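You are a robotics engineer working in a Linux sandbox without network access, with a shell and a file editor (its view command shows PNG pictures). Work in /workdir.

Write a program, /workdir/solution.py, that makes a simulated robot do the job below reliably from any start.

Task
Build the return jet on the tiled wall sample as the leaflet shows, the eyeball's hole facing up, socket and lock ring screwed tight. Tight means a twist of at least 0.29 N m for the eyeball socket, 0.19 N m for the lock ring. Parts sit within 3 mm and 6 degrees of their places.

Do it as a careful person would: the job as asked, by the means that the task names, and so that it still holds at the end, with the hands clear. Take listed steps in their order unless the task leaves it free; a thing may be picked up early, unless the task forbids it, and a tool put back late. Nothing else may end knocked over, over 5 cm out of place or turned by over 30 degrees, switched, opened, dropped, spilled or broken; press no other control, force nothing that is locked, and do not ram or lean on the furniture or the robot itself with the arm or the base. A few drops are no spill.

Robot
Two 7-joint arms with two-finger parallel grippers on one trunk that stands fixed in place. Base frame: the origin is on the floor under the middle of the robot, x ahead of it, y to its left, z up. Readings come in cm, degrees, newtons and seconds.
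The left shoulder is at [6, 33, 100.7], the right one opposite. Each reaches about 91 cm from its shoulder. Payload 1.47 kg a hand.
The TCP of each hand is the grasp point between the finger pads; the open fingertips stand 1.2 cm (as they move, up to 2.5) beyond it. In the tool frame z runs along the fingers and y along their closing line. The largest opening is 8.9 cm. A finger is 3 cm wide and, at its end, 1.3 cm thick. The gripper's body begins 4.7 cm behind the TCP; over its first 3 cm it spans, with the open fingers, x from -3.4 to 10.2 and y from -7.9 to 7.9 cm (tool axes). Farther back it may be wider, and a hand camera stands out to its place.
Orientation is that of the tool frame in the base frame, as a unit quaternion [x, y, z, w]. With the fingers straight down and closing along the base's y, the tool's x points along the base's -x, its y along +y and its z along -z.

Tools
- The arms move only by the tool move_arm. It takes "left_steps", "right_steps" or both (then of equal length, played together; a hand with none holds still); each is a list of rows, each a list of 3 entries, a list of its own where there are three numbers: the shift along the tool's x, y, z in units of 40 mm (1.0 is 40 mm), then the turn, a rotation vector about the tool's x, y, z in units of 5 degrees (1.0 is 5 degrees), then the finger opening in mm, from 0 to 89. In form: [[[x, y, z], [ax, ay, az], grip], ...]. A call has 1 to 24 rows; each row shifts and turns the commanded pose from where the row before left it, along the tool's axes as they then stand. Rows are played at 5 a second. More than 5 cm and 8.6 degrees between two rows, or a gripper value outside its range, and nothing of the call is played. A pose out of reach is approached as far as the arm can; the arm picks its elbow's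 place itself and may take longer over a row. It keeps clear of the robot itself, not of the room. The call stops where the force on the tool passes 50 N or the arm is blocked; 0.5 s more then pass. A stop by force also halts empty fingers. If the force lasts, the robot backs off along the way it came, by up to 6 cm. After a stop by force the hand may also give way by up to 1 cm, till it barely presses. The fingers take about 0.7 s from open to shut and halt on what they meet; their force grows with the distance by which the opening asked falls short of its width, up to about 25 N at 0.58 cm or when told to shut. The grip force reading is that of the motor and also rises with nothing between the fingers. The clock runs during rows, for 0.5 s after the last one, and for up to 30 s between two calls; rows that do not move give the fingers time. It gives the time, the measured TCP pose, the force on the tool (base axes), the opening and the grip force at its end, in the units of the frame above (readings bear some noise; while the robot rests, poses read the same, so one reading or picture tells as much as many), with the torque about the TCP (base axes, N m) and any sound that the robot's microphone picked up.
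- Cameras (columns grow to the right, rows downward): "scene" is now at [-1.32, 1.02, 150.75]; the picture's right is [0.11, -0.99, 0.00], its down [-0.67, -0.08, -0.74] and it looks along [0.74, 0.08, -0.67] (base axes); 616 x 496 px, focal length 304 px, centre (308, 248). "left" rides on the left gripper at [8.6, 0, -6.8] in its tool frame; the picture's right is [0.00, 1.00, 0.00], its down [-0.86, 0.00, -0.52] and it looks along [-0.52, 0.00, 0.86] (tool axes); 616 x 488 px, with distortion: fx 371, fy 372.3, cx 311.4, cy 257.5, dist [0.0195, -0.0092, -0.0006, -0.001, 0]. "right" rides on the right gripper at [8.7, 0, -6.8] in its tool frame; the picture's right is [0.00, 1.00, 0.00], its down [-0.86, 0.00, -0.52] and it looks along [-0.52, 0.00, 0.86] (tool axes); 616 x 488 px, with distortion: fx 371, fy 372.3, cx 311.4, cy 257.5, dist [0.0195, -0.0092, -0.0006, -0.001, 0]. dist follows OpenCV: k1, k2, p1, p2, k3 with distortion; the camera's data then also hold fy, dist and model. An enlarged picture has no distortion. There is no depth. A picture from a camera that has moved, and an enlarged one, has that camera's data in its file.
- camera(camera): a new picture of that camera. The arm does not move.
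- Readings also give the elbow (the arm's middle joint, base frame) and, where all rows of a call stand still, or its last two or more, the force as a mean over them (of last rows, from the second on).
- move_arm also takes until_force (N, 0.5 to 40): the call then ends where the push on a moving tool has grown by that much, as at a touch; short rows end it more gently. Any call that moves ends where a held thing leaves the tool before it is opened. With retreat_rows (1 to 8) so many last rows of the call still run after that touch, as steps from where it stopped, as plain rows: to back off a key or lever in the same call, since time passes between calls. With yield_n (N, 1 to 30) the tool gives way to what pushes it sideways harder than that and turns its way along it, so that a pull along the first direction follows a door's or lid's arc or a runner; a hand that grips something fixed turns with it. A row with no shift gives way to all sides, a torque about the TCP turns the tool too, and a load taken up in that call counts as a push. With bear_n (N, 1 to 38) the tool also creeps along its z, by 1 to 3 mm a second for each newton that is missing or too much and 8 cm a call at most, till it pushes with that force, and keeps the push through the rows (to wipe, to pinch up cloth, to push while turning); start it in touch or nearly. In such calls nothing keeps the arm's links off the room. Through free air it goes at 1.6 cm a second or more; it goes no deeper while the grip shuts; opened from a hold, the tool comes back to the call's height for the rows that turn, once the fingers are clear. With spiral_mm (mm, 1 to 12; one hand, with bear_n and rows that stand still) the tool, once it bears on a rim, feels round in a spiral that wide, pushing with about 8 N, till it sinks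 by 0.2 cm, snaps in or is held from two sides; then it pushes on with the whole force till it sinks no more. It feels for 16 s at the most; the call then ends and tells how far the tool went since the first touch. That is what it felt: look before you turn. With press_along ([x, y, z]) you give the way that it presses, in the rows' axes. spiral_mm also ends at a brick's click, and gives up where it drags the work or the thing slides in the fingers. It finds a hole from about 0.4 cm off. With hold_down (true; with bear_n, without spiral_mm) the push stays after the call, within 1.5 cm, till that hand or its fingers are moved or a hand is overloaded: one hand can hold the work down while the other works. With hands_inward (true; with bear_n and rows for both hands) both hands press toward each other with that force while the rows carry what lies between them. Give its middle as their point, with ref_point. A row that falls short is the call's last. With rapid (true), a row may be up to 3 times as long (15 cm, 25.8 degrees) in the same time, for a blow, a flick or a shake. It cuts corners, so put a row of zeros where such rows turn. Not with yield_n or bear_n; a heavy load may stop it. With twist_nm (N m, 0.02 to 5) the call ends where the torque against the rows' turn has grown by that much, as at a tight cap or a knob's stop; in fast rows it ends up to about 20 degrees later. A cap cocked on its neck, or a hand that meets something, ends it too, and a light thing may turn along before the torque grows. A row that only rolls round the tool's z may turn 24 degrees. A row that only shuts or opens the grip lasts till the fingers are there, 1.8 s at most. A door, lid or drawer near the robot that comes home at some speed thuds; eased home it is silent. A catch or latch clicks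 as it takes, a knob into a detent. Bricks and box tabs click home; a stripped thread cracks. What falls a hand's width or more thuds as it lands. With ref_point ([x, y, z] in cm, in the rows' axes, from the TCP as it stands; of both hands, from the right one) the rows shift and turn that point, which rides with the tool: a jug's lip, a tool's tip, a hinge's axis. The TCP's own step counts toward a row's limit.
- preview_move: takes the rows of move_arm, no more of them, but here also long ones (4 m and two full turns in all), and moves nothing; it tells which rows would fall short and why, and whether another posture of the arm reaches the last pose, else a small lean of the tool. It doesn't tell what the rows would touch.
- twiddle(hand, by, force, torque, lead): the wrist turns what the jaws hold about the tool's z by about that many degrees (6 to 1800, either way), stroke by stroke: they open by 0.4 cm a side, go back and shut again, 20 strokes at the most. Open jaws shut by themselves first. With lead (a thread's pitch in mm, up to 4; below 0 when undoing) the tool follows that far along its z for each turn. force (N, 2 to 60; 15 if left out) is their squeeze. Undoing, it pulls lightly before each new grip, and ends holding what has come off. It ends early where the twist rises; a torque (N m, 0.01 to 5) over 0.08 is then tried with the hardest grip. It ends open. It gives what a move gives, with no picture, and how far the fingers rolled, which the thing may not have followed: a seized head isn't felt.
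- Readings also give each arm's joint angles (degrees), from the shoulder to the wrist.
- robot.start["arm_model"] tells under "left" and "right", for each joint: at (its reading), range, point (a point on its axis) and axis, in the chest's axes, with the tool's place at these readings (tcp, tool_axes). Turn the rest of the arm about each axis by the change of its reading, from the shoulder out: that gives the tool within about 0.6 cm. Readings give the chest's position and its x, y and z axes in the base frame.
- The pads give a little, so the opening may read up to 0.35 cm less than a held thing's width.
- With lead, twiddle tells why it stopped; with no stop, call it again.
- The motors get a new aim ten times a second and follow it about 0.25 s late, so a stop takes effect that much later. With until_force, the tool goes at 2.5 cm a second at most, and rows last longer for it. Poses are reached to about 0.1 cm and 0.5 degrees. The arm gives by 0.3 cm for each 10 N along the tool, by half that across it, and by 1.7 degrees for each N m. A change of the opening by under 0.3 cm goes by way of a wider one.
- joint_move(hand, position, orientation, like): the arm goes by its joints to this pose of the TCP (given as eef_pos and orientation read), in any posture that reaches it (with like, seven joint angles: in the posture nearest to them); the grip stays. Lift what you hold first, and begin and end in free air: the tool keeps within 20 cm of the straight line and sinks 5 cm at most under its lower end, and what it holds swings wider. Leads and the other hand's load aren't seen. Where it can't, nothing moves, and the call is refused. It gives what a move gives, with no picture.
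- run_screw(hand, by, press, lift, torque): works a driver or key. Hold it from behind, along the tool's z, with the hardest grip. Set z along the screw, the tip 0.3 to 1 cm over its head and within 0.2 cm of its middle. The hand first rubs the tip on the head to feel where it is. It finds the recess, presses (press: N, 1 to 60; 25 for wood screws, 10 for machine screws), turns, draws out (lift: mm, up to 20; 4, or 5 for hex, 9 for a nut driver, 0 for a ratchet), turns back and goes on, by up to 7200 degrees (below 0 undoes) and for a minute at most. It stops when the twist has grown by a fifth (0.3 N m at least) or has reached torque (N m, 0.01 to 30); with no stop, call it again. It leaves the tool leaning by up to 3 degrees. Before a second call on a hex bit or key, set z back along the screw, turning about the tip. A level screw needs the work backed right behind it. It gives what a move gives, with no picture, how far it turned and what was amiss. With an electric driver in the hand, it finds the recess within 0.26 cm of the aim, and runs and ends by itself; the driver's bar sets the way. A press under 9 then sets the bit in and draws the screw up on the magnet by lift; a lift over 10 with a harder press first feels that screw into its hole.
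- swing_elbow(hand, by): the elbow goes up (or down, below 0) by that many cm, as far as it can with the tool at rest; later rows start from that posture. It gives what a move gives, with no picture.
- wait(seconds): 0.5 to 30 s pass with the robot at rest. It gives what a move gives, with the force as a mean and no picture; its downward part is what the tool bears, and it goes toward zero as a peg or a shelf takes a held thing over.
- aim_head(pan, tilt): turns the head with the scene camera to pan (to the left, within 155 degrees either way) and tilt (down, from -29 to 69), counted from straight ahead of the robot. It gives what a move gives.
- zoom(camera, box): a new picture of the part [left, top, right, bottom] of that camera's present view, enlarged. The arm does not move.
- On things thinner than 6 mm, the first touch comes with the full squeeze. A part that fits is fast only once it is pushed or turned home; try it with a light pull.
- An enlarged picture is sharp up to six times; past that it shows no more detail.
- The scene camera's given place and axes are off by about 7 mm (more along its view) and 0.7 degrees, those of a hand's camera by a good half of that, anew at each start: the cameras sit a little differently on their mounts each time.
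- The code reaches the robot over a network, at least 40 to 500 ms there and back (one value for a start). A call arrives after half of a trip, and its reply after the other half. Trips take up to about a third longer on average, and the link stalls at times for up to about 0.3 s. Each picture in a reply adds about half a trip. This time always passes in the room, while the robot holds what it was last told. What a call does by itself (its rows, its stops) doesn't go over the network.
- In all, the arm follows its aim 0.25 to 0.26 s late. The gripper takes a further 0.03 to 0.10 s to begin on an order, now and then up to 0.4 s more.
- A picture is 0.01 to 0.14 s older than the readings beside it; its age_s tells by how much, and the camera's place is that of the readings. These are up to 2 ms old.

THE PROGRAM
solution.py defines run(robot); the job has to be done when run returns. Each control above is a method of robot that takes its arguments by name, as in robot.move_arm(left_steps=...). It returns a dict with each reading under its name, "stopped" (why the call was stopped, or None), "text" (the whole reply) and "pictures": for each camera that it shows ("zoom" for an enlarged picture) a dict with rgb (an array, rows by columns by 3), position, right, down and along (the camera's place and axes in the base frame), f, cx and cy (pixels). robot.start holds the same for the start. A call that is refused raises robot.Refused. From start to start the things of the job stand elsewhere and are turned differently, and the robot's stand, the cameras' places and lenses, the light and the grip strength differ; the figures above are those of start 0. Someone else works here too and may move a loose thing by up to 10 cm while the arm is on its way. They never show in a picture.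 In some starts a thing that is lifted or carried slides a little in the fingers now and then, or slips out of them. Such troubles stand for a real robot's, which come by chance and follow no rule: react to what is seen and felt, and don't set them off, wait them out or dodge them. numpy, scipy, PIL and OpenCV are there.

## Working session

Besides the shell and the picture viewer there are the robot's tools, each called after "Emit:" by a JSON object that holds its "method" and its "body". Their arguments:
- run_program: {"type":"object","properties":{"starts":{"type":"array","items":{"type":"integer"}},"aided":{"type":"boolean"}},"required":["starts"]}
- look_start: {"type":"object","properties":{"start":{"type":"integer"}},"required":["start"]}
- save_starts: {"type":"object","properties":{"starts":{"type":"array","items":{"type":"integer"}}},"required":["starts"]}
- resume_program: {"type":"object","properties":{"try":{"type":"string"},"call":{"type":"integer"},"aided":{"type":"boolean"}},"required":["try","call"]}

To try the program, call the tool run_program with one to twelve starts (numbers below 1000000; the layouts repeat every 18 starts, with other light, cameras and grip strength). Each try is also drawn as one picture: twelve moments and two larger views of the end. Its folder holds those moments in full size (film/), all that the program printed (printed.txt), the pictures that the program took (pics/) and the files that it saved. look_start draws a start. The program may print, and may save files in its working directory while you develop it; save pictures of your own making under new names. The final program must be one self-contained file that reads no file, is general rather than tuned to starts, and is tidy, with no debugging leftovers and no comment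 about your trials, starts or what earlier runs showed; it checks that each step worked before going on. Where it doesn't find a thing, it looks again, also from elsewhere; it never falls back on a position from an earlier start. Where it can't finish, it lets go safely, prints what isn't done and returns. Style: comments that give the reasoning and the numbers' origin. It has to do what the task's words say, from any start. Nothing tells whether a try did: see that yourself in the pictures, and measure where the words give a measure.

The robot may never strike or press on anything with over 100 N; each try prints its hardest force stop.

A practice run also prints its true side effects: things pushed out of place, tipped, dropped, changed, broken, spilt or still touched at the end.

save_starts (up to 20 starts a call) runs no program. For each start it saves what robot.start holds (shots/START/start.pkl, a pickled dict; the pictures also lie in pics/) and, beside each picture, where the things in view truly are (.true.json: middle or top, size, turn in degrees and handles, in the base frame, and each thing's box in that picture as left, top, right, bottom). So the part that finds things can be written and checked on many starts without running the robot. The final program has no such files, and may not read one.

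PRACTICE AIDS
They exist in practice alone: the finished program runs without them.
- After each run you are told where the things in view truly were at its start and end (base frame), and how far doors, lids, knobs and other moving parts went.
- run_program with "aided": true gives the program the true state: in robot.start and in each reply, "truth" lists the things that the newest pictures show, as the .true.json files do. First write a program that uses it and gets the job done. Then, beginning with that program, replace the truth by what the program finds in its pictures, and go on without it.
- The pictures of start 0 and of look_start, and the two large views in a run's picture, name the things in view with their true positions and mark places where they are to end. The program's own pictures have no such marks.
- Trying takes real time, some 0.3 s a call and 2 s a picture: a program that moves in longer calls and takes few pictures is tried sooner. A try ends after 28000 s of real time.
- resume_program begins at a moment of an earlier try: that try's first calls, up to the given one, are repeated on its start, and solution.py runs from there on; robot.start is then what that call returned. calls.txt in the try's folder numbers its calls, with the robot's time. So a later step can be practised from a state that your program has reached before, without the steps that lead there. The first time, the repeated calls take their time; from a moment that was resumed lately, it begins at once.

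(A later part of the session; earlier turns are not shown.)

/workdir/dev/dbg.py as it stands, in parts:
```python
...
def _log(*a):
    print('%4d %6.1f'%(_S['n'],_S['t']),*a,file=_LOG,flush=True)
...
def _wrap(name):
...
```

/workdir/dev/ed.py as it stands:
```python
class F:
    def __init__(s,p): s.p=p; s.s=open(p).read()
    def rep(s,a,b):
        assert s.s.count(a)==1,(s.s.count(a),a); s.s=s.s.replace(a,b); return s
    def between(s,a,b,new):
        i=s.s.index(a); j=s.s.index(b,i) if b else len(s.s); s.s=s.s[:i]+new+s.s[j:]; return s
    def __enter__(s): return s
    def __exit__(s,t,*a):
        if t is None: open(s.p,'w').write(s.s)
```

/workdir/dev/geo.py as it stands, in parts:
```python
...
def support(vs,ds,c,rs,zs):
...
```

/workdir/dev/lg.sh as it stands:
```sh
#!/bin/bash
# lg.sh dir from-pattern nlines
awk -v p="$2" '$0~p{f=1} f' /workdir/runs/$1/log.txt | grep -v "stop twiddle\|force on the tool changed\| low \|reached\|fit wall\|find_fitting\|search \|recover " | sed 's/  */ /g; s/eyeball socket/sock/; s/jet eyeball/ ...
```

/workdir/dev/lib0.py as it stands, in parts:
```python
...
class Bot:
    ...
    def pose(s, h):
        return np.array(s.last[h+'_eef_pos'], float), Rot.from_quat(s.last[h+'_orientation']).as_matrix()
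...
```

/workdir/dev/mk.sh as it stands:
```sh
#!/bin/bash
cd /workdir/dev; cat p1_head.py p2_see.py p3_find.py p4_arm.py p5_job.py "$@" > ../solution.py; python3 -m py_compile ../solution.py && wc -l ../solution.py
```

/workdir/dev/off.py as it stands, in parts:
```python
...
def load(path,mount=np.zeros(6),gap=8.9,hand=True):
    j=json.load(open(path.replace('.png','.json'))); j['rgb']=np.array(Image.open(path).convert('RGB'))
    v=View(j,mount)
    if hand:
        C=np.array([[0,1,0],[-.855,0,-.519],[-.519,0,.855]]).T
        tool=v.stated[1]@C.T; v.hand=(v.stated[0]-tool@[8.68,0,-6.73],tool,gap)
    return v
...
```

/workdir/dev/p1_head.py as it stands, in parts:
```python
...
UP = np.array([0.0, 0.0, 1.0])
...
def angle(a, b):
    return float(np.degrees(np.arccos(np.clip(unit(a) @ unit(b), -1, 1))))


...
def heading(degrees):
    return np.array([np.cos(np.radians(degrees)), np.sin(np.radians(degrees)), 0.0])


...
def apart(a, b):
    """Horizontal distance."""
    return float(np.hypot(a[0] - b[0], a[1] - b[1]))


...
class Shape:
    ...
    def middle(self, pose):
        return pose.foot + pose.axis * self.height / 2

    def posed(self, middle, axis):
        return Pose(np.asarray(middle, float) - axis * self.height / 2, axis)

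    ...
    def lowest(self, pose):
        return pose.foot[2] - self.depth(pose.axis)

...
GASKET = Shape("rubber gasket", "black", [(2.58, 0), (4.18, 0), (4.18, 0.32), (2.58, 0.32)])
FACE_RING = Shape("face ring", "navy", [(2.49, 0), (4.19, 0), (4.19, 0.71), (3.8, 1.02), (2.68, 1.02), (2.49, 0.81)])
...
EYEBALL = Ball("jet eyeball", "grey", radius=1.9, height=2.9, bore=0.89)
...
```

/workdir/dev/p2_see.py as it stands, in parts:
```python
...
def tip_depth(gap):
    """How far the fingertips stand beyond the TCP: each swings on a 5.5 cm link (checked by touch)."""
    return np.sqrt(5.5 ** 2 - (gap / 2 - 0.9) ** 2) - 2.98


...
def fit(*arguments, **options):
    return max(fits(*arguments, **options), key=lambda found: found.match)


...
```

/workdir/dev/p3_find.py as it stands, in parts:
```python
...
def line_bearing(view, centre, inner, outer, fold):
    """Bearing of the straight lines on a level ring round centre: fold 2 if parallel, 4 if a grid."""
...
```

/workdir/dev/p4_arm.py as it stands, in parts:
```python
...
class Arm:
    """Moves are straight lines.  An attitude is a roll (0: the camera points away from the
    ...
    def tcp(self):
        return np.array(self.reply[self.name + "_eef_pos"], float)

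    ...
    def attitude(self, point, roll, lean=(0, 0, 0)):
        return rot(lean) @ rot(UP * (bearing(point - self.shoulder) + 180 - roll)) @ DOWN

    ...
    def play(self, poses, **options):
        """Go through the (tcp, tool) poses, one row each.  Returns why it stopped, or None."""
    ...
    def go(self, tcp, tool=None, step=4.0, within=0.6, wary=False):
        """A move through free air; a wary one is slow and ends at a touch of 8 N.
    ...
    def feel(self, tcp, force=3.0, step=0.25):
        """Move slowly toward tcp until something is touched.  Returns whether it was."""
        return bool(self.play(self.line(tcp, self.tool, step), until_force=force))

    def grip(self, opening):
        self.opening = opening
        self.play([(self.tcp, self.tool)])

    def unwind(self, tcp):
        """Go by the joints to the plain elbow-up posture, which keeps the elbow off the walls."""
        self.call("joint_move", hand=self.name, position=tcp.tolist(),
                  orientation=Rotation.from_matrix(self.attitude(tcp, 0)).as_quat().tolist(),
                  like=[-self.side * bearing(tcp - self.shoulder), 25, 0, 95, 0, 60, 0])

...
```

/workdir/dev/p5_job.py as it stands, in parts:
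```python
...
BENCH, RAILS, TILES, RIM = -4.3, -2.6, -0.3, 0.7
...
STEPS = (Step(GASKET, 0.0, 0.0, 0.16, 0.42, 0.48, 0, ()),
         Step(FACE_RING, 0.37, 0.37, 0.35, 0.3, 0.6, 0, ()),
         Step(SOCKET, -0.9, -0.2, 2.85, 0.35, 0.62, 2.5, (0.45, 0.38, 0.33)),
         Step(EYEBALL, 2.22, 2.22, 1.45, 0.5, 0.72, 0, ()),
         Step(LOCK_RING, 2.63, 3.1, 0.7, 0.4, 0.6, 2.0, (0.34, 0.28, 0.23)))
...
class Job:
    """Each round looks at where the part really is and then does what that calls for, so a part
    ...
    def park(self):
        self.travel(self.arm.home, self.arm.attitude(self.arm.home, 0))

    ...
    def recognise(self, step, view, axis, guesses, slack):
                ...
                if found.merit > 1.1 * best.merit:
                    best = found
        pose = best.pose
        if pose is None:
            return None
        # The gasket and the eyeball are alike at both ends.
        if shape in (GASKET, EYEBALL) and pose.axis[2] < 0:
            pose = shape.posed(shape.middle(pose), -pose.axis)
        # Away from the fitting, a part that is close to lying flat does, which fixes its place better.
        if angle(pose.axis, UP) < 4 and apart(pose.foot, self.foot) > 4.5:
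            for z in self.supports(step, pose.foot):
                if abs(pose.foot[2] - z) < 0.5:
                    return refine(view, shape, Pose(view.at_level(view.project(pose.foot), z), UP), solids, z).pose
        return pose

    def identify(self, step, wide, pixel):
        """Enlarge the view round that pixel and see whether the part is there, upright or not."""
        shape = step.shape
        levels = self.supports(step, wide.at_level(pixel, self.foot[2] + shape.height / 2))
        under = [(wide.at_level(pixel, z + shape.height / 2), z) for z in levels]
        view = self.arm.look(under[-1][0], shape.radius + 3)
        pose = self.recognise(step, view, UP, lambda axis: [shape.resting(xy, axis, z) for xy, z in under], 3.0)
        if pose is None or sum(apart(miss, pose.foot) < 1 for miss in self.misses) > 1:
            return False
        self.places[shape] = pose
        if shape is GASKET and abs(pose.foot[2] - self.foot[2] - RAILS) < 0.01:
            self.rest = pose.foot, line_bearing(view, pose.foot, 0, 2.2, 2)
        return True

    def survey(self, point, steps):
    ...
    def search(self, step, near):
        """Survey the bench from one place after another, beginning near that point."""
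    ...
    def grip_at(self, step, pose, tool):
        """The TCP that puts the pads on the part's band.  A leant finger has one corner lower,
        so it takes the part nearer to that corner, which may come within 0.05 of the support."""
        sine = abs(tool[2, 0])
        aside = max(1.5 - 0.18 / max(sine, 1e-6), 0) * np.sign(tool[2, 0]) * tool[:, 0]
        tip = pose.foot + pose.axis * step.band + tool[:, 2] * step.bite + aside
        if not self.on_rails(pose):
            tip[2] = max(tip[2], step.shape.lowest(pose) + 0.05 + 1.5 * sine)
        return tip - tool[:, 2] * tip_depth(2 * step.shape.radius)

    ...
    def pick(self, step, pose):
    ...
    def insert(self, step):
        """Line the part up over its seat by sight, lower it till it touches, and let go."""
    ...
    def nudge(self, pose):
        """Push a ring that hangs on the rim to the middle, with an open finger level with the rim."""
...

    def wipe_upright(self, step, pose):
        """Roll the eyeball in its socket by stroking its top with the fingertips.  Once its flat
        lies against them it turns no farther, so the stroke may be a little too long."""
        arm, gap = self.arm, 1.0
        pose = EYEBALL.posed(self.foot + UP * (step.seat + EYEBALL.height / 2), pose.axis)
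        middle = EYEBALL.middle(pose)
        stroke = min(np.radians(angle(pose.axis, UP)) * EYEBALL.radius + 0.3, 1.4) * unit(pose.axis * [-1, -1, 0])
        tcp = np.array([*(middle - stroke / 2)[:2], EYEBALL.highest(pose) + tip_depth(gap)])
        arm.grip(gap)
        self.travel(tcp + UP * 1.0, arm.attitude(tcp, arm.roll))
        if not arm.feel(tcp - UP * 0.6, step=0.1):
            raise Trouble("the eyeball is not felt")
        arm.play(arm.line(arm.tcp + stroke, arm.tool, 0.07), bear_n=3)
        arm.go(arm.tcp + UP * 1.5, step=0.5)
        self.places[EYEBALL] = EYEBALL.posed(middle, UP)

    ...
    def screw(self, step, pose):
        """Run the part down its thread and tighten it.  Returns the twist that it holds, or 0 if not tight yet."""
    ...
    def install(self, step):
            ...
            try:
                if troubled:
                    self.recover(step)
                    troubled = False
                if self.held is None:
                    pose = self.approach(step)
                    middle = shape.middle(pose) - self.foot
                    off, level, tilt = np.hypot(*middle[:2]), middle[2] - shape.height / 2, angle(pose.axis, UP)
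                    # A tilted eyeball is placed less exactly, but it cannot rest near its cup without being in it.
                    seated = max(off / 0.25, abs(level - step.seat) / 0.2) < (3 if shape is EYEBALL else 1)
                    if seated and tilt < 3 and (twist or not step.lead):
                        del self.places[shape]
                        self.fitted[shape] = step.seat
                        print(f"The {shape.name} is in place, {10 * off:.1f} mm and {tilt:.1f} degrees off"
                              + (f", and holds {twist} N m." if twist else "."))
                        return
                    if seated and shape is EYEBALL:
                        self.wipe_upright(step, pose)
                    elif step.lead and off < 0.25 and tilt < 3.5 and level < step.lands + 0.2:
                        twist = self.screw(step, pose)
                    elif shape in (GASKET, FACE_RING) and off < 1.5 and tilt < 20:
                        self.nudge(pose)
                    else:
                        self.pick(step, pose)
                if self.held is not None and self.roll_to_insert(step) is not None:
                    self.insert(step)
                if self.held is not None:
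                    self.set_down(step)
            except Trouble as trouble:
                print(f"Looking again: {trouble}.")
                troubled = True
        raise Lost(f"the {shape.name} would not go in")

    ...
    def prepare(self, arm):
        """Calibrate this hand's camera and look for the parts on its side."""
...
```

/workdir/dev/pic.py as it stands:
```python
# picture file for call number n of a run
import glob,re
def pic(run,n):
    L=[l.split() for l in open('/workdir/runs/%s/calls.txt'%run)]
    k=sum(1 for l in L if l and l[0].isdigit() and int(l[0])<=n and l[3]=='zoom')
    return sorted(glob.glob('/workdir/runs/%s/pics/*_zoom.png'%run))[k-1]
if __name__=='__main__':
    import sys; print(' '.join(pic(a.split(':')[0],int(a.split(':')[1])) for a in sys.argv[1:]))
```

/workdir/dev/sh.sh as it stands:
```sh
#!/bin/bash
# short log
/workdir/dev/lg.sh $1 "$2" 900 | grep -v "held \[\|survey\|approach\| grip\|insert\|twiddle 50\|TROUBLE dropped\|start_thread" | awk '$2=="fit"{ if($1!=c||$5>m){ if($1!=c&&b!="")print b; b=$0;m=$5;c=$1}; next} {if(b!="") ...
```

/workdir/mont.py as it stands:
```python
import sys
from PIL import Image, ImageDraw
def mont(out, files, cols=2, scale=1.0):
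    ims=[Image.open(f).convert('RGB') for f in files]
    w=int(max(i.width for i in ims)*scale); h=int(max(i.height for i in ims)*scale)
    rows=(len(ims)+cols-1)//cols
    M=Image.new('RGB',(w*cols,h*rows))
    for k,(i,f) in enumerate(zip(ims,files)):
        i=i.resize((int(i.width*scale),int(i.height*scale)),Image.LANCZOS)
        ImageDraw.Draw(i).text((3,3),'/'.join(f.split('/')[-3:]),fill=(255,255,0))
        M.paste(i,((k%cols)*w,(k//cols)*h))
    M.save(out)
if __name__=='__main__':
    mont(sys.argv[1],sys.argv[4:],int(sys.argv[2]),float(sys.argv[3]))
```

```bash
cd /workdir/dev; cat x2.py x3.py; cat > t9.py <<'EOF'
exec(open('/workdir/dev/off.py').read())
from pic import pic
import re
for d in sorted(glob.glob('/workdir/runs/02[4-7]_*')):
    run=d.split('/')[-1]; L=open(d+'/log.txt').read().splitlines()
    k=[i for i,l in enumerate(L) if '=== install rubber' in l][0]
    a=[l for l in L[:k] if 'fit rubber' in l][-1]; b=[l for l in L[k:] if 'fit rubber' in l][0]
    out=[]
    for l in (a,b):
        n=int(l.split()[0]); m=np.array(re.search(r'mid \[([^]]*)\]',l).group(1).split(),float)
        v=load(pic(run,n)); f=fit(v,GASKET,[GASKET.posed(m,UP)],1.0)
        out.append(line_bearing(v,f.pose.foot,0,2.2,2))
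    print(run,np.round(out,1))
EOF
python3 t9.py
```

```text
# drop experiments: the first time each part is carried, it is let go in a set way
_DROPS=None
_carry=Job.carry
def _c(self,step,point):
    todo=_DROPS.get(step.shape.name)
    if todo:
        off,lean=todo.pop(0); a=self.arm; sh=step.shape
        tgt=self.foot+np.array(off,float)
        _carry(self,step,tgt)
        tool=rot(lean)@a.tool
        a.go(tgt-tool@sh.middle(self.held),tool,step=1.5,wary=True)
        a.grip(8.9); a.go(a.tcp+UP*2); _log('#### DROPPED',sh.name,off,lean)
        raise Trouble('dropped')
    _carry(self,step,point)
Job.carry=_c
_run2=run
def run(robot):
    global _DROPS
    _DROPS=_PLAN(robot)
    _run2(robot)
def _PLAN(robot):
    global _B
    _B=robot.start['left_eef_pos'][1]>50
    if _B: return {'rubber gasket':[((6,15.5,-1),(0,0,0))]}
    return {'rubber gasket':[((0.3,0.9,2.2),(0,0,0))],'face ring':[((-1,3,2.9),(0,0,0))],'eyeball socket':[((0.5,-4,5),(0,0,0))],'jet eyeball':[((0,-10.3,3),(0,0,0))],'lock ring':[((0,-1.5,7.5),(0,0,0))]}
_pick=Job.pick; _once=set()
def _p(self,step,pose):
    if _B and step.shape is FACE_RING and 'f' not in _once:
        _once.add('f'); pose=FACE_RING.posed(FACE_RING.middle(pose),-pose.axis); _log('#### FAKE INVERSION')
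        sh=Job.see_held; Job.see_held=lambda *a:None
        try: _pick(self,step,pose); self.set_down(step)
        finally: Job.see_held=sh
        return
    _pick(self,step,pose)
Job.pick=_p
_hold=Job.holding
def _h(self,step,level,roll):
    if _B and step.shape is EYEBALL:
        tool=self.arm.pitched(self.foot,0,55)
        return self.foot + UP * (level + step.shape.height / 2) - tool @ step.shape.middle(self.held), tool
    return _hold(self,step,level,roll)
Job.holding=_h
_ri=Job.roll_to_insert
Job.roll_to_insert=lambda s,st: 0 if _B and st.shape is EYEBALL else _ri(s,st)
_build=Job.build
def _b(self):
    _build(self)
    if not _B: return
    st=STEPS[3]; del self.fitted[EYEBALL]; self.places[EYEBALL]=Pose(self.foot+UP*st.seat,UP)
    _log('#### BALL CHECK'); p=self.approach(st)
    self.wipe_upright(st,EYEBALL.posed(EYEBALL.middle(p),rot([0,15,0])@UP)); p=self.approach(st)
    self.wipe_upright(st,p); p=self.approach(st)
Job.build=_b
024_start2 [173.9 173.8]
024_start8 [3.8 5.2]
025_start11 [30.6 32.7]
025_start17 [175.6 176.2]
026_start13 [176.4 176.5]
026_start3 [176.2 176.6]
027_start19 [ 8.5 10.4]
027_start23 [4.3 7.2]
027_start24 [2.8 3.5]
027_start27 [166.5 167.9]
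027_start30 [7.4 9.2]
027_start33 [178.1 179.8]
```

```bash
cd /workdir/dev; cat > /tmp/e.py <<'EOF'
import sys; sys.path.insert(0,'/workdir/dev')
from ed import F
with F('p5_job.py') as f:
    f.rep('''        self.places[shape] = pose
        if shape is GASKET and abs(pose.foot[2] - self.foot[2] - RAILS) < 0.01:
            self.rest = pose.foot, line_bearing(view, pose.foot, 0, 2.2, 2)
        return True
''','''        self.note(shape, pose, view)
        return True
''')
    f.rep('''    def identify(self, step, wide, pixel):
''','''    def note(self, shape, pose, view):
        """Keep the part's place.  A gasket at the level of the rails shows them through its hole."""
        self.places[shape] = pose
        if shape is GASKET and abs(pose.foot[2] - self.foot[2] - RAILS) < 0.01:
            self.rest = pose.foot, line_bearing(view, pose.foot, 0, 2.2, 2)

    def identify(self, step, wide, pixel):
''')
    f.rep('''        self.places[shape] = pose
        if apart(shape.middle(pose), self.foot) < 3:
''','''        self.note(shape, pose, view)
        if apart(shape.middle(pose), self.foot) < 3:
''')
    f.rep('''        # Away from the fitting, a part that is close to lying flat does, which fixes its place better.
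        if angle(pose.axis, UP) < 4 and apart(pose.foot, self.foot) > 4.5:
''','''        # Away from the fitting, a part that is close to lying flat does, which fixes its place better.
        # Seen along its axis, a thin ring changes too little with its tilt to tell 8 degrees from none.
        close = 8 if shape is GASKET and angle(view.eye - pose.foot, UP) < 25 else 4
        if angle(pose.axis, UP) < close and apart(pose.foot, self.foot) > 4.5:
''')
    f.rep('''so it takes the part nearer to that corner, which may come within 0.05 of the support."""''',
          '''so it takes the part nearer to that corner, which may come right down to the support."""''')
    f.rep("step.shape.lowest(pose) + 0.05 + 1.5 * sine)","step.shape.lowest(pose) + 1.5 * sine)")
EOF
python3 /tmp/e.py
cat > x5.py <<'EOF'

# the gasket is laid on the bench and the tiles several times; only the gasket is fitted
def _PLAN(robot):
    return {'rubber gasket':[((5,16,-3),(0,0,0)),((-9,27,-3),(0,0,0)),((6.5,6.5,0.7),(0,0,0)),((15,30,-3),(0,0,0))]}
def _b(self):
    for arm in self.arms:
        arm.go(np.array([*arm.tcp[:2], max(arm.tcp[2], arm.home[2] + 2)])); arm.unwind(arm.home)
    self.prepare(self.arms[1]); self.install(STEPS[0]); self.park()
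Job.build=_b
EOF
./mk.sh dbg.py x2.py x5.py
```

```text
1462 ../solution.py
```

Emit:
{"method": "run_program", "body": {"starts": [37,13,38], "aided": true}}

```text
start 37: the program ran to its end; ended at 255 s after 158 calls; force stops 0; side effects: none; picture: runs/029_start37/film.png
truly, at the start (base frame, cm): rubber gasket middle [62.1, 22.7, 75.9], turned -83.0 degrees; face ring middle [81.8, 17.8, 74.5], turned -95.0 degrees; jet eyeball middle [66.4, -16.9, 75.4], turned -62.0 degrees; eyeball socket middle [58.3, -20.9, 76.2], turned -89.0 degrees; lock ring middle [77.2, -24.7, 75.1], turned -90.0 degrees; scaled impeller middle [57.0, 82.0, 77.5], turned -90.0 degrees; tiled wall sample middle [65.5, 0.0, 76.5], turned -90.0 degrees; scrap tray middle [70.5, 78.0, 75.7], turned -90.0 degrees
truly, at the end (base frame, cm): rubber gasket middle [65.4, 0.1, 78.5], turned -34.0 degrees; face ring middle [81.8, 17.8, 74.5], turned -95.0 degrees; jet eyeball middle [66.4, -16.9, 75.4], turned -62.0 degrees; eyeball socket middle [58.3, -20.9, 76.2], turned -89.0 degrees; lock ring middle [77.2, -24.7, 75.1], turned -90.0 degrees; gasket rest middle [62.1, 22.7, 74.8], turned -83.0 degrees
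Looking again: dropped.
Looking again: dropped.
Looking again: the rubber gasket is not where it was.
Looking again: dropped.
Looking again: the left hand does not get to [80.5 30.1 81.8].
The rubber gasket is in place, 1.2 mm and 0.6 degrees off.

start 13: the program ran to its end; ended at 328 s after 166 calls; force stops 0; side effects: none; picture: runs/029_start13/film.png
truly, at the start (base frame, cm): rubber gasket middle [63.4, 20.0, 75.9], turned -94.0 degrees; face ring middle [75.8, 26.5, 74.5], turned -102.0 degrees; jet eyeball middle [70.1, -25.7, 75.4], turned -100.0 degrees; eyeball socket middle [54.0, -18.4, 76.2], turned -108.0 degrees; lock ring middle [80.2, -20.6, 75.1], turned -88.0 degrees; tiled wall sample middle [65.5, 0.0, 76.5], turned -90.0 degrees; gasket rest middle [63.4, 20.0, 74.8], turned -94.0 degrees
truly, at the end (base frame, cm): rubber gasket middle [65.6, 0.0, 78.7], turned -30.0 degrees; face ring middle [75.8, 26.5, 74.5], turned -102.0 degrees; jet eyeball middle [70.1, -25.7, 75.4], turned -100.0 degrees; eyeball socket middle [54.0, -18.4, 76.2], turned -108.0 degrees; lock ring middle [80.2, -20.6, 75.1], turned -88.0 degrees; gasket rest middle [63.6, 19.9, 74.8], turned -94.0 degrees
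Looking again: dropped.
Looking again: dropped.
Looking again: dropped.
Looking again: the left hand does not get to [80.5 30.2 81.8].
The rubber gasket is in place, 1.3 mm and 2.3 degrees off.

start 38: the program ran to its end; ended at 419 s after 228 calls; force stops 0; side effects: none; picture: runs/029_start38/film.png
truly, at the start (base frame, cm): rubber gasket middle [58.7, 25.7, 75.9], turned -96.0 degrees; face ring middle [73.8, 25.9, 74.5], turned -121.0 degrees; jet eyeball middle [70.1, -22.0, 75.4], turned -99.0 degrees; eyeball socket middle [61.9, -23.1, 76.2], turned -113.0 degrees; lock ring middle [81.6, -22.0, 75.1], turned -84.0 degrees; gasket rest middle [58.7, 25.7, 74.8], turned -96.0 degrees; tiled wall sample middle [65.5, 0.0, 76.5], turned -90.0 degrees
truly, at the end (base frame, cm): rubber gasket middle [65.4, 0.0, 78.5], turned 48.0 degrees; face ring middle [73.8, 25.9, 74.5], turned -121.0 degrees; jet eyeball middle [70.1, -22.0, 75.4], turned -99.0 degrees; eyeball socket middle [61.9, -23.1, 76.2], turned -113.0 degrees; lock ring middle [81.6, -22.0, 75.1], turned -84.0 degrees; gasket rest middle [58.8, 25.7, 74.8], turned -96.0 degrees
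Looking again: dropped.
Looking again: a move stopped in row 4 (left hand): the force on the tool changed by as much as was asked.
Looking again: dropped.
Looking again: the left hand does not get to [80.5 30.2 81.9].
Giving up: the rubber gasket would not go in.
Not done: the rubber gasket.
Not done: the face ring.
Not done: the eyeball socket.
Not done: the jet eyeball.
Not done: the lock ring.
```

```bash
cd /workdir/dev; echo 13; ./lg.sh 029_start13 "does not get" 40 | cut -c1-130; echo 38; ./sh.sh 029_start38 "=== install" 120 | cut -c1-100
```

```text
13
126 !! TROUBLE the left hand does not get to [80.5 30.2 81.8]
134 insert gask
137 fit gask n1 0.74 mid [65.49 0.22 82.35] tilt 0.1 TRUE [65.5, 0.1, 82.4] tilt 0
137 held [ 0.12 -0.1 1.43] skew 1.4 gap 8.35
139 fit gask n1 0.74 mid [65.49 0.12 80.34] tilt 0.1 TRUE [65.5, 0.0, 80.3] tilt 0
139 held [ 0.13 -0.12 1.37] skew 1.4 gap 8.35
140 letgo [0.19 0.02 0.83]
141 approach gask
141 grip [65.47 0.09 79.72] roll -0 lean 0.3 room -0.32
143 fit gask n1 0.65 mid [65.64 0.01 78.68] tilt 2.8 TRUE [65.6, 0.0, 78.7] tilt 2
143 fit gask n1 0.60 mid [65.53 0.15 78.61] tilt 179.2 TRUE [65.6, 0.0, 78.7] tilt 2
143 nudge
148 approach gask
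148 grip [65.64 -0.04 79.74] roll -30 lean 2.8 room -0.27
152 fit gask n1 0.57 mid [65.6 0.08 78.69] tilt 1.5 TRUE [65.6, 0.0, 78.7] tilt 2
152 fit gask n1 0.57 mid [65.61 0.08 78.69] tilt 178.4 TRUE [65.6, 0.0, 78.7] tilt 2
152 fit gask n82 0.59 mid [65.62 0.09 78.74] tilt 178.9 TRUE [65.6, 0.0, 78.7] tilt 2
152 nudge
157 approach gask
157 grip [65.64 0.1 79.94] roll 40 lean 1.1 room -0.21
161 fit gask n1 0.57 mid [65.68 0.02 78.75] tilt 1.5 TRUE [65.6, 0.0, 78.7] tilt 2
161 fit gask n1 0.58 mid [65.68 0.02 78.76] tilt 178.4 TRUE [65.6, 0.0, 78.7] tilt 2
161 fit gask n82 0.63 mid [65.58 0.08 78.66] tilt 177.7 TRUE [65.6, 0.0, 78.7] tilt 2
166 FINAL [65.6, 0.0, 78.7] tilt 2 | [75.8, 26.5, 74.5] z[74.0, 75.1] tilt 0 | [54.0, -18.4, 76.2] z[74.0, 78.4] tilt 0 | [70.1, -
166 END cpu 56
38
33 === install gask
36 gask n1 0.65 tilt 0.7 T [58.7, 25.7, 75.9] tilt 0
36 pick gask
44 gask n1 0.73 tilt 1.4 T [58.9, 26.1, 80.1] tilt 1
50 #### DROPPED gask (5, 16, -3) (0, 0, 0)
60 gask n2 0.87 tilt 1.0 T [70.4, 16.1, 74.2] tilt 0
64 gask n1 0.80 tilt 0.2 T [70.4, 16.1, 74.2] tilt 0
64 pick gask
71 gask n1 0.80 tilt 0.3 T [70.2, 16.1, 80.2] tilt 0
83 #### DROPPED gask (6.5, 6.5, 0.7) (0, 0, 0)
93 gask n1 0.81 tilt 179.5 T [71.9, 6.4, 78.3] tilt 1
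97 gask n1 0.84 tilt 178.9 T [71.9, 6.4, 78.3] tilt 1
97 pick gask
105 gask n22 0.84 tilt 2.6 T [71.8, 6.3, 80.6] tilt 3
109 !! TROUBLE the left hand does not get to [80.5 30.2 81.9]
120 gask n1 0.70 tilt 0.4 T [65.6, -0.1, 82.5] tilt 0
123 gask n1 0.70 tilt 0.2 T [65.5, 0.1, 80.2] tilt 0
124 letgo [-0.04 0.19 0.88]
127 gask n82 0.66 tilt 178.6 T [65.4, 0.0, 78.5] tilt 0
127 nudge
136 gask n1 0.63 tilt 1.3 T [65.4, 0.0, 78.5] tilt 0
136 nudge
145 gask n1 0.65 tilt 178.6 T [65.4, 0.0, 78.5] tilt 0
145 nudge
154 gask n1 0.65 tilt 1.4 T [65.4, 0.0, 78.5] tilt 0
154 nudge
163 gask n1 0.64 tilt 1.4 T [65.4, 0.0, 78.5] tilt 0
163 nudge
172 gask n1 0.64 tilt 1.4 T [65.4, 0.0, 78.5] tilt 0
172 nudge
181 gask n1 0.67 tilt 1.4 T [65.4, 0.0, 78.5] tilt 0
181 nudge
190 gask n1 0.70 tilt 178.6 T [65.4, 0.0, 78.5] tilt 0
190 nudge
199 gask n1 0.65 tilt 1.3 T [65.4, 0.0, 78.5] tilt 0
199 nudge
208 gask n82 0.65 tilt 178.6 T [65.4, 0.0, 78.5] tilt 0
208 nudge
217 gask n1 0.65 tilt 0.3 T [65.4, 0.0, 78.5] tilt 0
217 nudge
228 FINAL [65.4, 0.0, 78.5] tilt 0 | [73.8, 25.9, 74.5] z[74.0, 75.1] tilt 0 | [61.9, -23.
228 END cpu 69
```

```bash
cd /workdir/dev; grep "mount" ../runs/029_start{13,37,38}/log.txt; awk '$1>=100 && $1<=146' ../runs/029_start38/log.txt | grep -v "stop \| low " | sed 's/  */ /g' | cut -c1-150 | head -40;  python3 /workdir/mont.py /workdir/tmp/a.png 2 0.9 $(python3 pic.py 029_start38:127 029_start38:136 029_start13:143 029_start13:161)
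```

```text
../runs/029_start13/log.txt:  22   44.8     mount [-0.08  0.28 -0.1   0.09 -0.59  0.15] foot [65.47  0.1  78.31] square 90
../runs/029_start37/log.txt:  21   37.4     mount [-0.51  0.06  0.63  0.28 -0.1   0.01] foot [65.59 -0.01 78.3 ] square 90
../runs/029_start38/log.txt:  21   38.0     mount [ 0.12 -0.27 -0.31  0.04 -0.04  0.12] foot [65.44  0.01 78.29] square 90
 102 188.6 reached [-0.07 0.07 -0.07]
 105 191.7 fit rubber gasket n1 0.52 mid [71.78 6.3 80.43] foot z 80.27 tilt 1.1 TRUE [71.8, 6.3, 80.6] z[80.2, 81.0] tilt 3
 105 191.7 fit rubber gasket n22 0.84 mid [71.77 6.29 80.61] foot z 80.45 tilt 2.6 TRUE [71.8, 6.3, 80.6] z[80.2, 81.0] tilt 3
 105 191.7 held [0.19 0.04 1.43] skew 2.8 gap 8.33
 105 191.7 insert rubber gasket left
 109 198.4 !! TROUBLE the left hand does not get to [80.5 30.2 81.9]
 109 198.4 recover rubber gasket left
 109 198.4 find_fitting left
 117 208.7 fit wall fitting n1 0.54 mid [65.45 -0.02 78.64] foot z 78.29 tilt 0.0 
 117 208.7 insert rubber gasket left
 120 212.3 fit rubber gasket n1 0.70 mid [65.5 -0.04 82.5 ] foot z 82.34 tilt 0.4 TRUE [65.6, -0.1, 82.5] z[82.3, 82.7] tilt 0
 120 212.3 held [0.15 0.07 1.42] skew 2.7 gap 8.33
 120 212.3 fit wall fitting n1 0.92 mid [65.44 0.01 78.64] foot z 78.29 tilt 0.0 
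 123 215.1 fit rubber gasket n1 0.70 mid [65.45 0.11 80.17] foot z 80.01 tilt 0.2 TRUE [65.5, 0.1, 80.2] z[79.9, 80.4] tilt 0
 123 215.1 held [ 0.1 -0.02 1.41] skew 2.6 gap 8.33
 124 217.4 letgo [-0.04 0.19 0.88]
 125 218.4 approach rubber gasket left
 125 218.4 grip [65.44 0. 79.71] roll -0 lean 0.3 room -0.32
 127 220.0 fit rubber gasket n1 0.62 mid [65.37 0.03 78.56] foot z 78.40 tilt 0.8 TRUE [65.4, 0.0, 78.5] z[78.3, 78.7] tilt 0
 127 220.0 fit rubber gasket n1 0.61 mid [65.37 0.03 78.56] foot z 78.72 tilt 179.3 TRUE [65.4, 0.0, 78.5] z[78.3, 78.7] tilt 0
 127 220.0 fit rubber gasket n82 0.66 mid [65.57 -0.07 78.86] foot z 79.02 tilt 178.6 TRUE [65.4, 0.0, 78.5] z[78.3, 78.7] tilt 0
 127 220.0 fit wall fitting n1 0.91 mid [65.43 0.01 78.64] foot z 78.29 tilt 0.0 
 127 220.0 nudge left
 132 234.5 approach rubber gasket left
 132 234.5 grip [65.57 -0.07 80.03] roll 10 lean 0.1 room -0.19
 136 239.8 fit rubber gasket n1 0.63 mid [65.57 -0.08 78.82] foot z 78.66 tilt 1.3 TRUE [65.4, 0.0, 78.5] z[78.3, 78.7] tilt 0
 136 239.8 fit rubber gasket n1 0.61 mid [65.46 -0.1 78.66] foot z 78.82 tilt 178.5 TRUE [65.4, 0.0, 78.5] z[78.3, 78.7] tilt 0
 136 239.8 fit wall fitting n1 0.92 mid [65.46 0.01 78.64] foot z 78.29 tilt 0.0 
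 136 239.8 nudge left
 141 252.2 approach rubber gasket left
 141 252.2 grip [65.57 -0.08 80. ] roll 10 lean 0.1 room -0.23
 145 257.9 fit rubber gasket n1 0.64 mid [65.58 -0.07 78.84] foot z 78.68 tilt 1.4 TRUE [65.4, 0.0, 78.5] z[78.3, 78.7] tilt 0
 145 257.9 fit rubber gasket n1 0.65 mid [65.58 -0.08 78.84] foot z 79.00 tilt 178.6 TRUE [65.4, 0.0, 78.5] z[78.3, 78.7] tilt 0
 145 257.9 fit wall fitting n1 0.91 mid [65.46 0.02 78.64] foot z 78.29 tilt 0.0 
 145 257.9 nudge left
```

View /workdir/tmp/a.png

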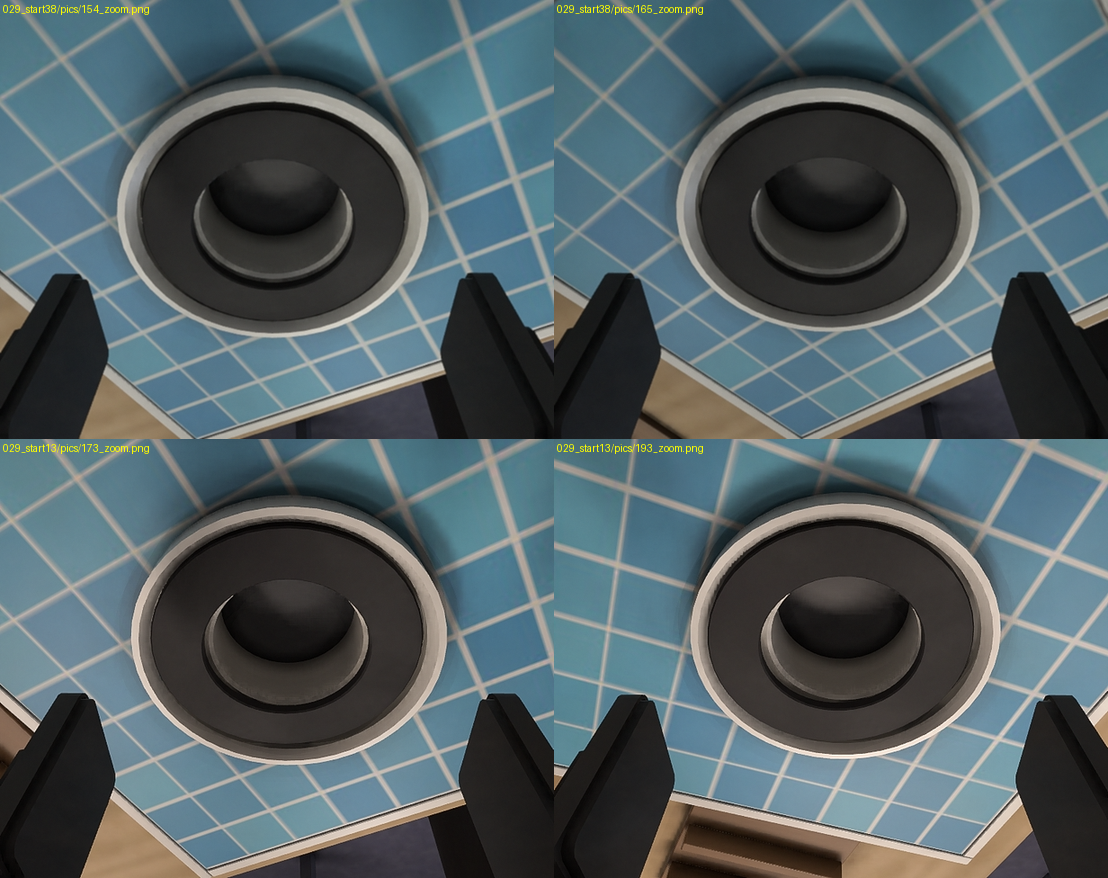

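```bash
cd /workdir/runs; for d in 019_* 02[2-7]_* 029_*; do echo "$d $(grep letgo $d/log.txt | sed 's/.*letgo//; s/[][]//g' | awk '{r=sqrt($1*$1+$2*$2); if (r<1) printf "%.2f/%.2f  ", r,$3}')"; done; grep -h "reached" 027_*/log.txt | sed 's/.*reached//; s/[][]//g' | awk '{printf "%.2f ", sqrt($1*$1+$2*$2)}'
```

```text
019_start0 
019_start10 
019_start4 
019_start7 
022_start2 0.04/1.22  0.11/0.55  
022_start7 0.07/1.01  0.08/0.72  0.06/-0.47  0.03/2.52  0.02/2.93  
023_start0 0.09/0.88  0.08/0.77  0.09/-0.45  0.19/2.38  0.02/2.91  
023_start8 
024_start2 0.18/1.06  
024_start8 0.10/1.05  0.13/0.78  0.02/-0.38  
025_start11 0.04/0.76  0.13/-0.38  0.19/2.82  0.01/3.06  
025_start17 0.02/1.25  0.06/0.77  0.09/-0.46  0.04/3.37  0.05/2.98  
026_start13 0.11/0.68  0.04/0.64  0.03/-0.48  0.03/2.59  0.15/2.92  
026_start3 0.16/1.26  0.09/0.72  0.03/-0.44  0.01/2.98  0.02/2.95  
027_start19 0.12/1.14  0.13/0.58  0.14/-0.44  0.13/2.38  0.03/2.92  
027_start23 0.03/1.15  0.14/0.71  0.03/-0.46  0.11/3.15  0.04/2.98  
027_start24 0.11/1.20  0.10/0.66  0.05/-0.43  0.07/2.49  0.06/2.94  0.09/2.85  
027_start27 0.15/1.31  0.03/0.72  0.04/-0.32  0.09/2.62  0.07/3.05  0.04/2.89  
027_start30 0.14/1.30  0.09/0.60  0.10/-0.48  0.14/2.59  0.05/2.90  
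027_start33 0.06/1.05  0.08/0.58  0.09/-0.42  0.11/2.50  0.03/2.94  
029_start13 0.19/0.83  
029_start37 0.11/1.15  
029_start38 0.19/0.88  
0.06 0.11 0.22 0.08 0.04 0.08 0.13 0.06 0.15 0.06 0.06 0.06 0.12 0.18 0.04 0.03 0.10 0.06 0.06 0.01 0.01 0.02 0.04 0.16 0.09 0.13 0.06 0.08 0.09 0.15 0.18 0.30 0.16 0.01 0.16 0.22 0.14 0.19 0.15 0.09 0.04 0.04 0.08 0.09 0.06 0.10 0.04 0.06 0.02 
```

```bash
cd /workdir/dev; cat > /tmp/e.py <<'EOF'
import sys; sys.path.insert(0,'/workdir/dev')
from ed import F
with F('p5_job.py') as f:
    f.rep('''    def wipe_upright(self, step, pose):
''','''    def press_gasket(self):
        """Whether the fingertips feel it lying flat; black in a dark recess is not seen well enough.
        With an edge on the recess's chamfer it stands 0.2 or more higher, and is rubbed round to drop in."""
        arm, gap = self.arm, 4.4        # puts the fingertips on the ring and 0.5 clear of the recess's wall
        tcp = self.foot + UP * (GASKET.height + tip_depth(gap))
        arm.grip(gap)
        arm.go(tcp + UP * 1.0, arm.attitude(tcp, arm.roll), within=0.1, wary=True)
        arm.feel(tcp - UP * 0.3, step=0.1)
        arm.play([(arm.tcp, arm.tool)] * 6, bear_n=4)
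        flat = abs(arm.tcp[2] - tcp[2]) < 0.12
        if not flat:
            arm.play([(arm.tcp + 0.3 * np.sin(np.pi * k / 24) ** 0.5 * heading(22 * k), arm.tool)
                      for k in range(1, 24)], bear_n=4)
        arm.go(arm.tcp + UP * 2, step=0.5)
        return flat

    def wipe_upright(self, step, pose):
''')
    f.between('''                    # A tilted eyeball is placed less exactly''','''                if self.held is not None and self.roll_to_insert''','''                    # A tilted eyeball is placed less exactly, but it cannot rest near its cup without being in it.
                    seated = max(off / 0.25, abs(level - step.seat) / 0.2) < (3 if shape is EYEBALL else 1)
                    done = seated and tilt < 3 and (twist or not step.lead)
                    if shape is GASKET and off < 0.35 and level < RIM:
                        done = self.press_gasket()
                    elif done:
                        pass
                    elif seated and shape is EYEBALL:
                        self.wipe_upright(step, pose)
                    elif step.lead and off < 0.25 and tilt < 3.5 and level < step.lands + 0.2:
                        twist = self.screw(step, pose)
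                    elif shape in (GASKET, FACE_RING) and off < 1.5 and tilt < 20:
                        self.nudge(pose)
                    else:
                        self.pick(step, pose)
                    if done:
                        del self.places[shape]
                        self.fitted[shape] = step.seat
                        print(f"The {shape.name} is in place, {10 * off:.1f} mm and {tilt:.1f} degrees off"
                              + (f", and holds {twist} N m." if twist else "."))
                        return
''')
EOF
python3 /tmp/e.py
cat > x6.py <<'EOF'

# the seated gasket cannot be taken out again, so one bad release a start
_OFF=None
_hold=Job.holding
def _h(self,step,level,roll):
    t,T=_hold(self,step,level,roll); return t+_OFF,T
Job.holding=_h
_play=Arm.play
def _pl(self,poses,**o):
    r=_play(self,poses,**o)
    if 'bear_n' in o: _log('    bear',len(poses),self.tcp-[0,0,tip_depth(4.4)+0.32],self.gap,self.reply[self.name+'_wrist_force'])
    return r
Arm.play=_pl
_wrap('press_gasket')
def _b(self):
    for arm in self.arms:
        arm.go(np.array([*arm.tcp[:2], max(arm.tcp[2], arm.home[2] + 2)])); arm.unwind(arm.home)
    self.prepare(self.arms[1]); self.install(STEPS[0]); self.park()
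Job.build=_b
_run6=run
def run(robot):
    global _OFF
    s=int(abs(robot.start['left_eef_pos'][0]*100+robot.start['right_eef_pos'][1]*100))
    _OFF=heading(s*37)*(0.25,0.3,0.36)[s%3]; _log('OFF',_OFF)
    _run6(robot)
EOF
./mk.sh dbg.py x6.py
```

```text
1479 ../solution.py
```

Emit:
{"method": "run_program", "body": {"starts": [37,13,38,4,6,9], "aided": true}}

```text
start 37: the program ran to its end; ended at 126 s after 75 calls; force stops 0; side effects: none; picture: runs/030_start37/film.png
truly, at the start (base frame, cm): rubber gasket middle [62.1, 22.7, 75.9], turned -83.0 degrees; face ring middle [81.8, 17.8, 74.5], turned -95.0 degrees; jet eyeball middle [66.4, -16.9, 75.4], turned -62.0 degrees; eyeball socket middle [58.3, -20.9, 76.2], turned -89.0 degrees; lock ring middle [77.2, -24.7, 75.1], turned -90.0 degrees; scaled impeller middle [57.0, 82.0, 77.5], turned -90.0 degrees; tiled wall sample middle [65.5, 0.0, 76.5], turned -90.0 degrees; scrap tray middle [70.5, 78.0, 75.7], turned -90.0 degrees
truly, at the end (base frame, cm): rubber gasket middle [65.6, 0.1, 78.5], turned -100.0 degrees; face ring middle [81.8, 17.8, 74.5], turned -95.0 degrees; jet eyeball middle [66.4, -16.9, 75.4], turned -62.0 degrees; eyeball socket middle [58.3, -20.9, 76.2], turned -89.0 degrees; lock ring middle [77.2, -24.7, 75.1], turned -90.0 degrees; gasket rest middle [62.1, 22.6, 74.8], turned -83.0 degrees
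The rubber gasket is in place, 1.6 mm and 2.9 degrees off.

start 13: the program ran to its end; ended at 166 s after 79 calls; force stops 0; side effects: none; picture: runs/030_start13/film.png
truly, at the start (base frame, cm): rubber gasket middle [63.4, 20.0, 75.9], turned -94.0 degrees; face ring middle [75.8, 26.5, 74.5], turned -102.0 degrees; jet eyeball middle [70.1, -25.7, 75.4], turned -100.0 degrees; eyeball socket middle [54.0, -18.4, 76.2], turned -108.0 degrees; lock ring middle [80.2, -20.6, 75.1], turned -88.0 degrees; tiled wall sample middle [65.5, 0.0, 76.5], turned -90.0 degrees; gasket rest middle [63.4, 20.0, 74.8], turned -94.0 degrees
truly, at the end (base frame, cm): rubber gasket middle [65.6, 0.0, 78.5], turned -108.0 degrees; face ring middle [75.8, 26.5, 74.5], turned -102.0 degrees; jet eyeball middle [70.1, -25.7, 75.4], turned -100.0 degrees; eyeball socket middle [54.0, -18.4, 76.2], turned -108.0 degrees; lock ring middle [80.2, -20.6, 75.1], turned -88.0 degrees; gasket rest middle [63.4, 20.0, 74.8], turned -94.0 degrees
The rubber gasket is in place, 1.8 mm and 1.6 degrees off.

start 38: the program ran to its end; ended at 139 s after 79 calls; force stops 0; side effects: none; picture: runs/030_start38/film.png
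truly, at the start (base frame, cm): rubber gasket middle [58.7, 25.7, 75.9], turned -96.0 degrees; face ring middle [73.8, 25.9, 74.5], turned -121.0 degrees; jet eyeball middle [70.1, -22.0, 75.4], turned -99.0 degrees; eyeball socket middle [61.9, -23.1, 76.2], turned -113.0 degrees; lock ring middle [81.6, -22.0, 75.1], turned -84.0 degrees; gasket rest middle [58.7, 25.7, 74.8], turned -96.0 degrees; tiled wall sample middle [65.5, 0.0, 76.5], turned -90.0 degrees
truly, at the end (base frame, cm): rubber gasket middle [65.6, -0.1, 78.5], turned -117.0 degrees; face ring middle [73.8, 25.9, 74.5], turned -121.0 degrees; jet eyeball middle [70.1, -22.0, 75.4], turned -99.0 degrees; eyeball socket middle [61.9, -23.1, 76.2], turned -113.0 degrees; lock ring middle [81.6, -22.0, 75.1], turned -84.0 degrees; gasket rest middle [58.7, 25.7, 74.8], turned -96.0 degrees
The rubber gasket is in place, 1.8 mm and 1.8 degrees off.

start 4: the program ran to its end; ended at 145 s after 76 calls; force stops 0; side effects: none; picture: runs/030_start4/film.png
truly, at the start (base frame, cm): rubber gasket middle [62.6, 25.8, 75.9], turned -92.0 degrees; face ring middle [75.6, 23.6, 74.5], turned -96.0 degrees; jet eyeball middle [72.7, -18.3, 75.4], turned -77.0 degrees; eyeball socket middle [60.4, -18.3, 76.2], turned -127.0 degrees; lock ring middle [89.8, -14.6, 75.1], turned -92.0 degrees; tiled wall sample middle [65.5, 0.0, 76.5], turned -90.0 degrees; gasket rest middle [62.6, 25.8, 74.8], turned -92.0 degrees
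truly, at the end (base frame, cm): rubber gasket middle [65.6, -0.1, 78.5], turned -113.0 degrees; face ring middle [75.6, 23.6, 74.5], turned -96.0 degrees; jet eyeball middle [72.7, -18.3, 75.4], turned -77.0 degrees; eyeball socket middle [60.4, -18.3, 76.2], turned -127.0 degrees; lock ring middle [89.8, -14.6, 75.1], turned -92.0 degrees; gasket rest middle [62.6, 25.8, 74.8], turned -92.0 degrees
The rubber gasket is in place, 1.7 mm and 1.1 degrees off.

start 6: the program ran to its end; ended at 133 s after 69 calls; force stops 0; side effects: none; picture: runs/030_start6/film.png
truly, at the start (base frame, cm): rubber gasket middle [58.1, 18.7, 75.9], turned -88.0 degrees; face ring middle [81.9, 19.8, 74.5], turned -106.0 degrees; jet eyeball middle [69.7, -15.0, 75.4], turned -103.0 degrees; eyeball socket middle [59.8, -18.7, 76.2], turned -81.0 degrees; lock ring middle [69.8, -28.0, 75.1], turned -56.0 degrees; gasket rest middle [58.1, 18.7, 74.8], turned -88.0 degrees; tiled wall sample middle [65.5, 0.0, 76.5], turned -90.0 degrees
truly, at the end (base frame, cm): rubber gasket middle [65.5, 0.1, 78.5], turned -100.0 degrees; face ring middle [81.9, 19.8, 74.5], turned -106.0 degrees; jet eyeball middle [69.7, -15.0, 75.4], turned -103.0 degrees; eyeball socket middle [59.8, -18.7, 76.2], turned -81.0 degrees; lock ring middle [69.8, -28.0, 75.1], turned -56.0 degrees; gasket rest middle [58.1, 18.7, 74.8], turned -88.0 degrees
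The rubber gasket is in place, 2.4 mm and 3.4 degrees off.

start 9: the program ran to its end; ended at 132 s after 74 calls; force stops 0; side effects: none; picture: runs/030_start9/film.png
truly, at the start (base frame, cm): rubber gasket middle [57.0, 19.3, 75.9], turned -102.0 degrees; face ring middle [73.6, 23.8, 74.5], turned -128.0 degrees; jet eyeball middle [70.9, -23.5, 75.4], turned -63.0 degrees; eyeball socket middle [62.0, -21.5, 76.2], turned -117.0 degrees; lock ring middle [80.5, -17.1, 75.1], turned -78.0 degrees; gasket rest middle [57.0, 19.3, 74.8], turned -102.0 degrees; tiled wall sample middle [65.5, 0.0, 76.5], turned -90.0 degrees
truly, at the end (base frame, cm): rubber gasket middle [65.5, 0.0, 78.5], turned -117.0 degrees; face ring middle [73.6, 23.8, 74.5], turned -128.0 degrees; jet eyeball middle [70.9, -23.5, 75.4], turned -63.0 degrees; eyeball socket middle [62.0, -21.5, 76.2], turned -117.0 degrees; lock ring middle [80.5, -17.1, 75.1], turned -78.0 degrees; gasket rest middle [57.1, 19.3, 74.8], turned -102.0 degrees
The rubber gasket is in place, 2.3 mm and 2.1 degrees off.
```

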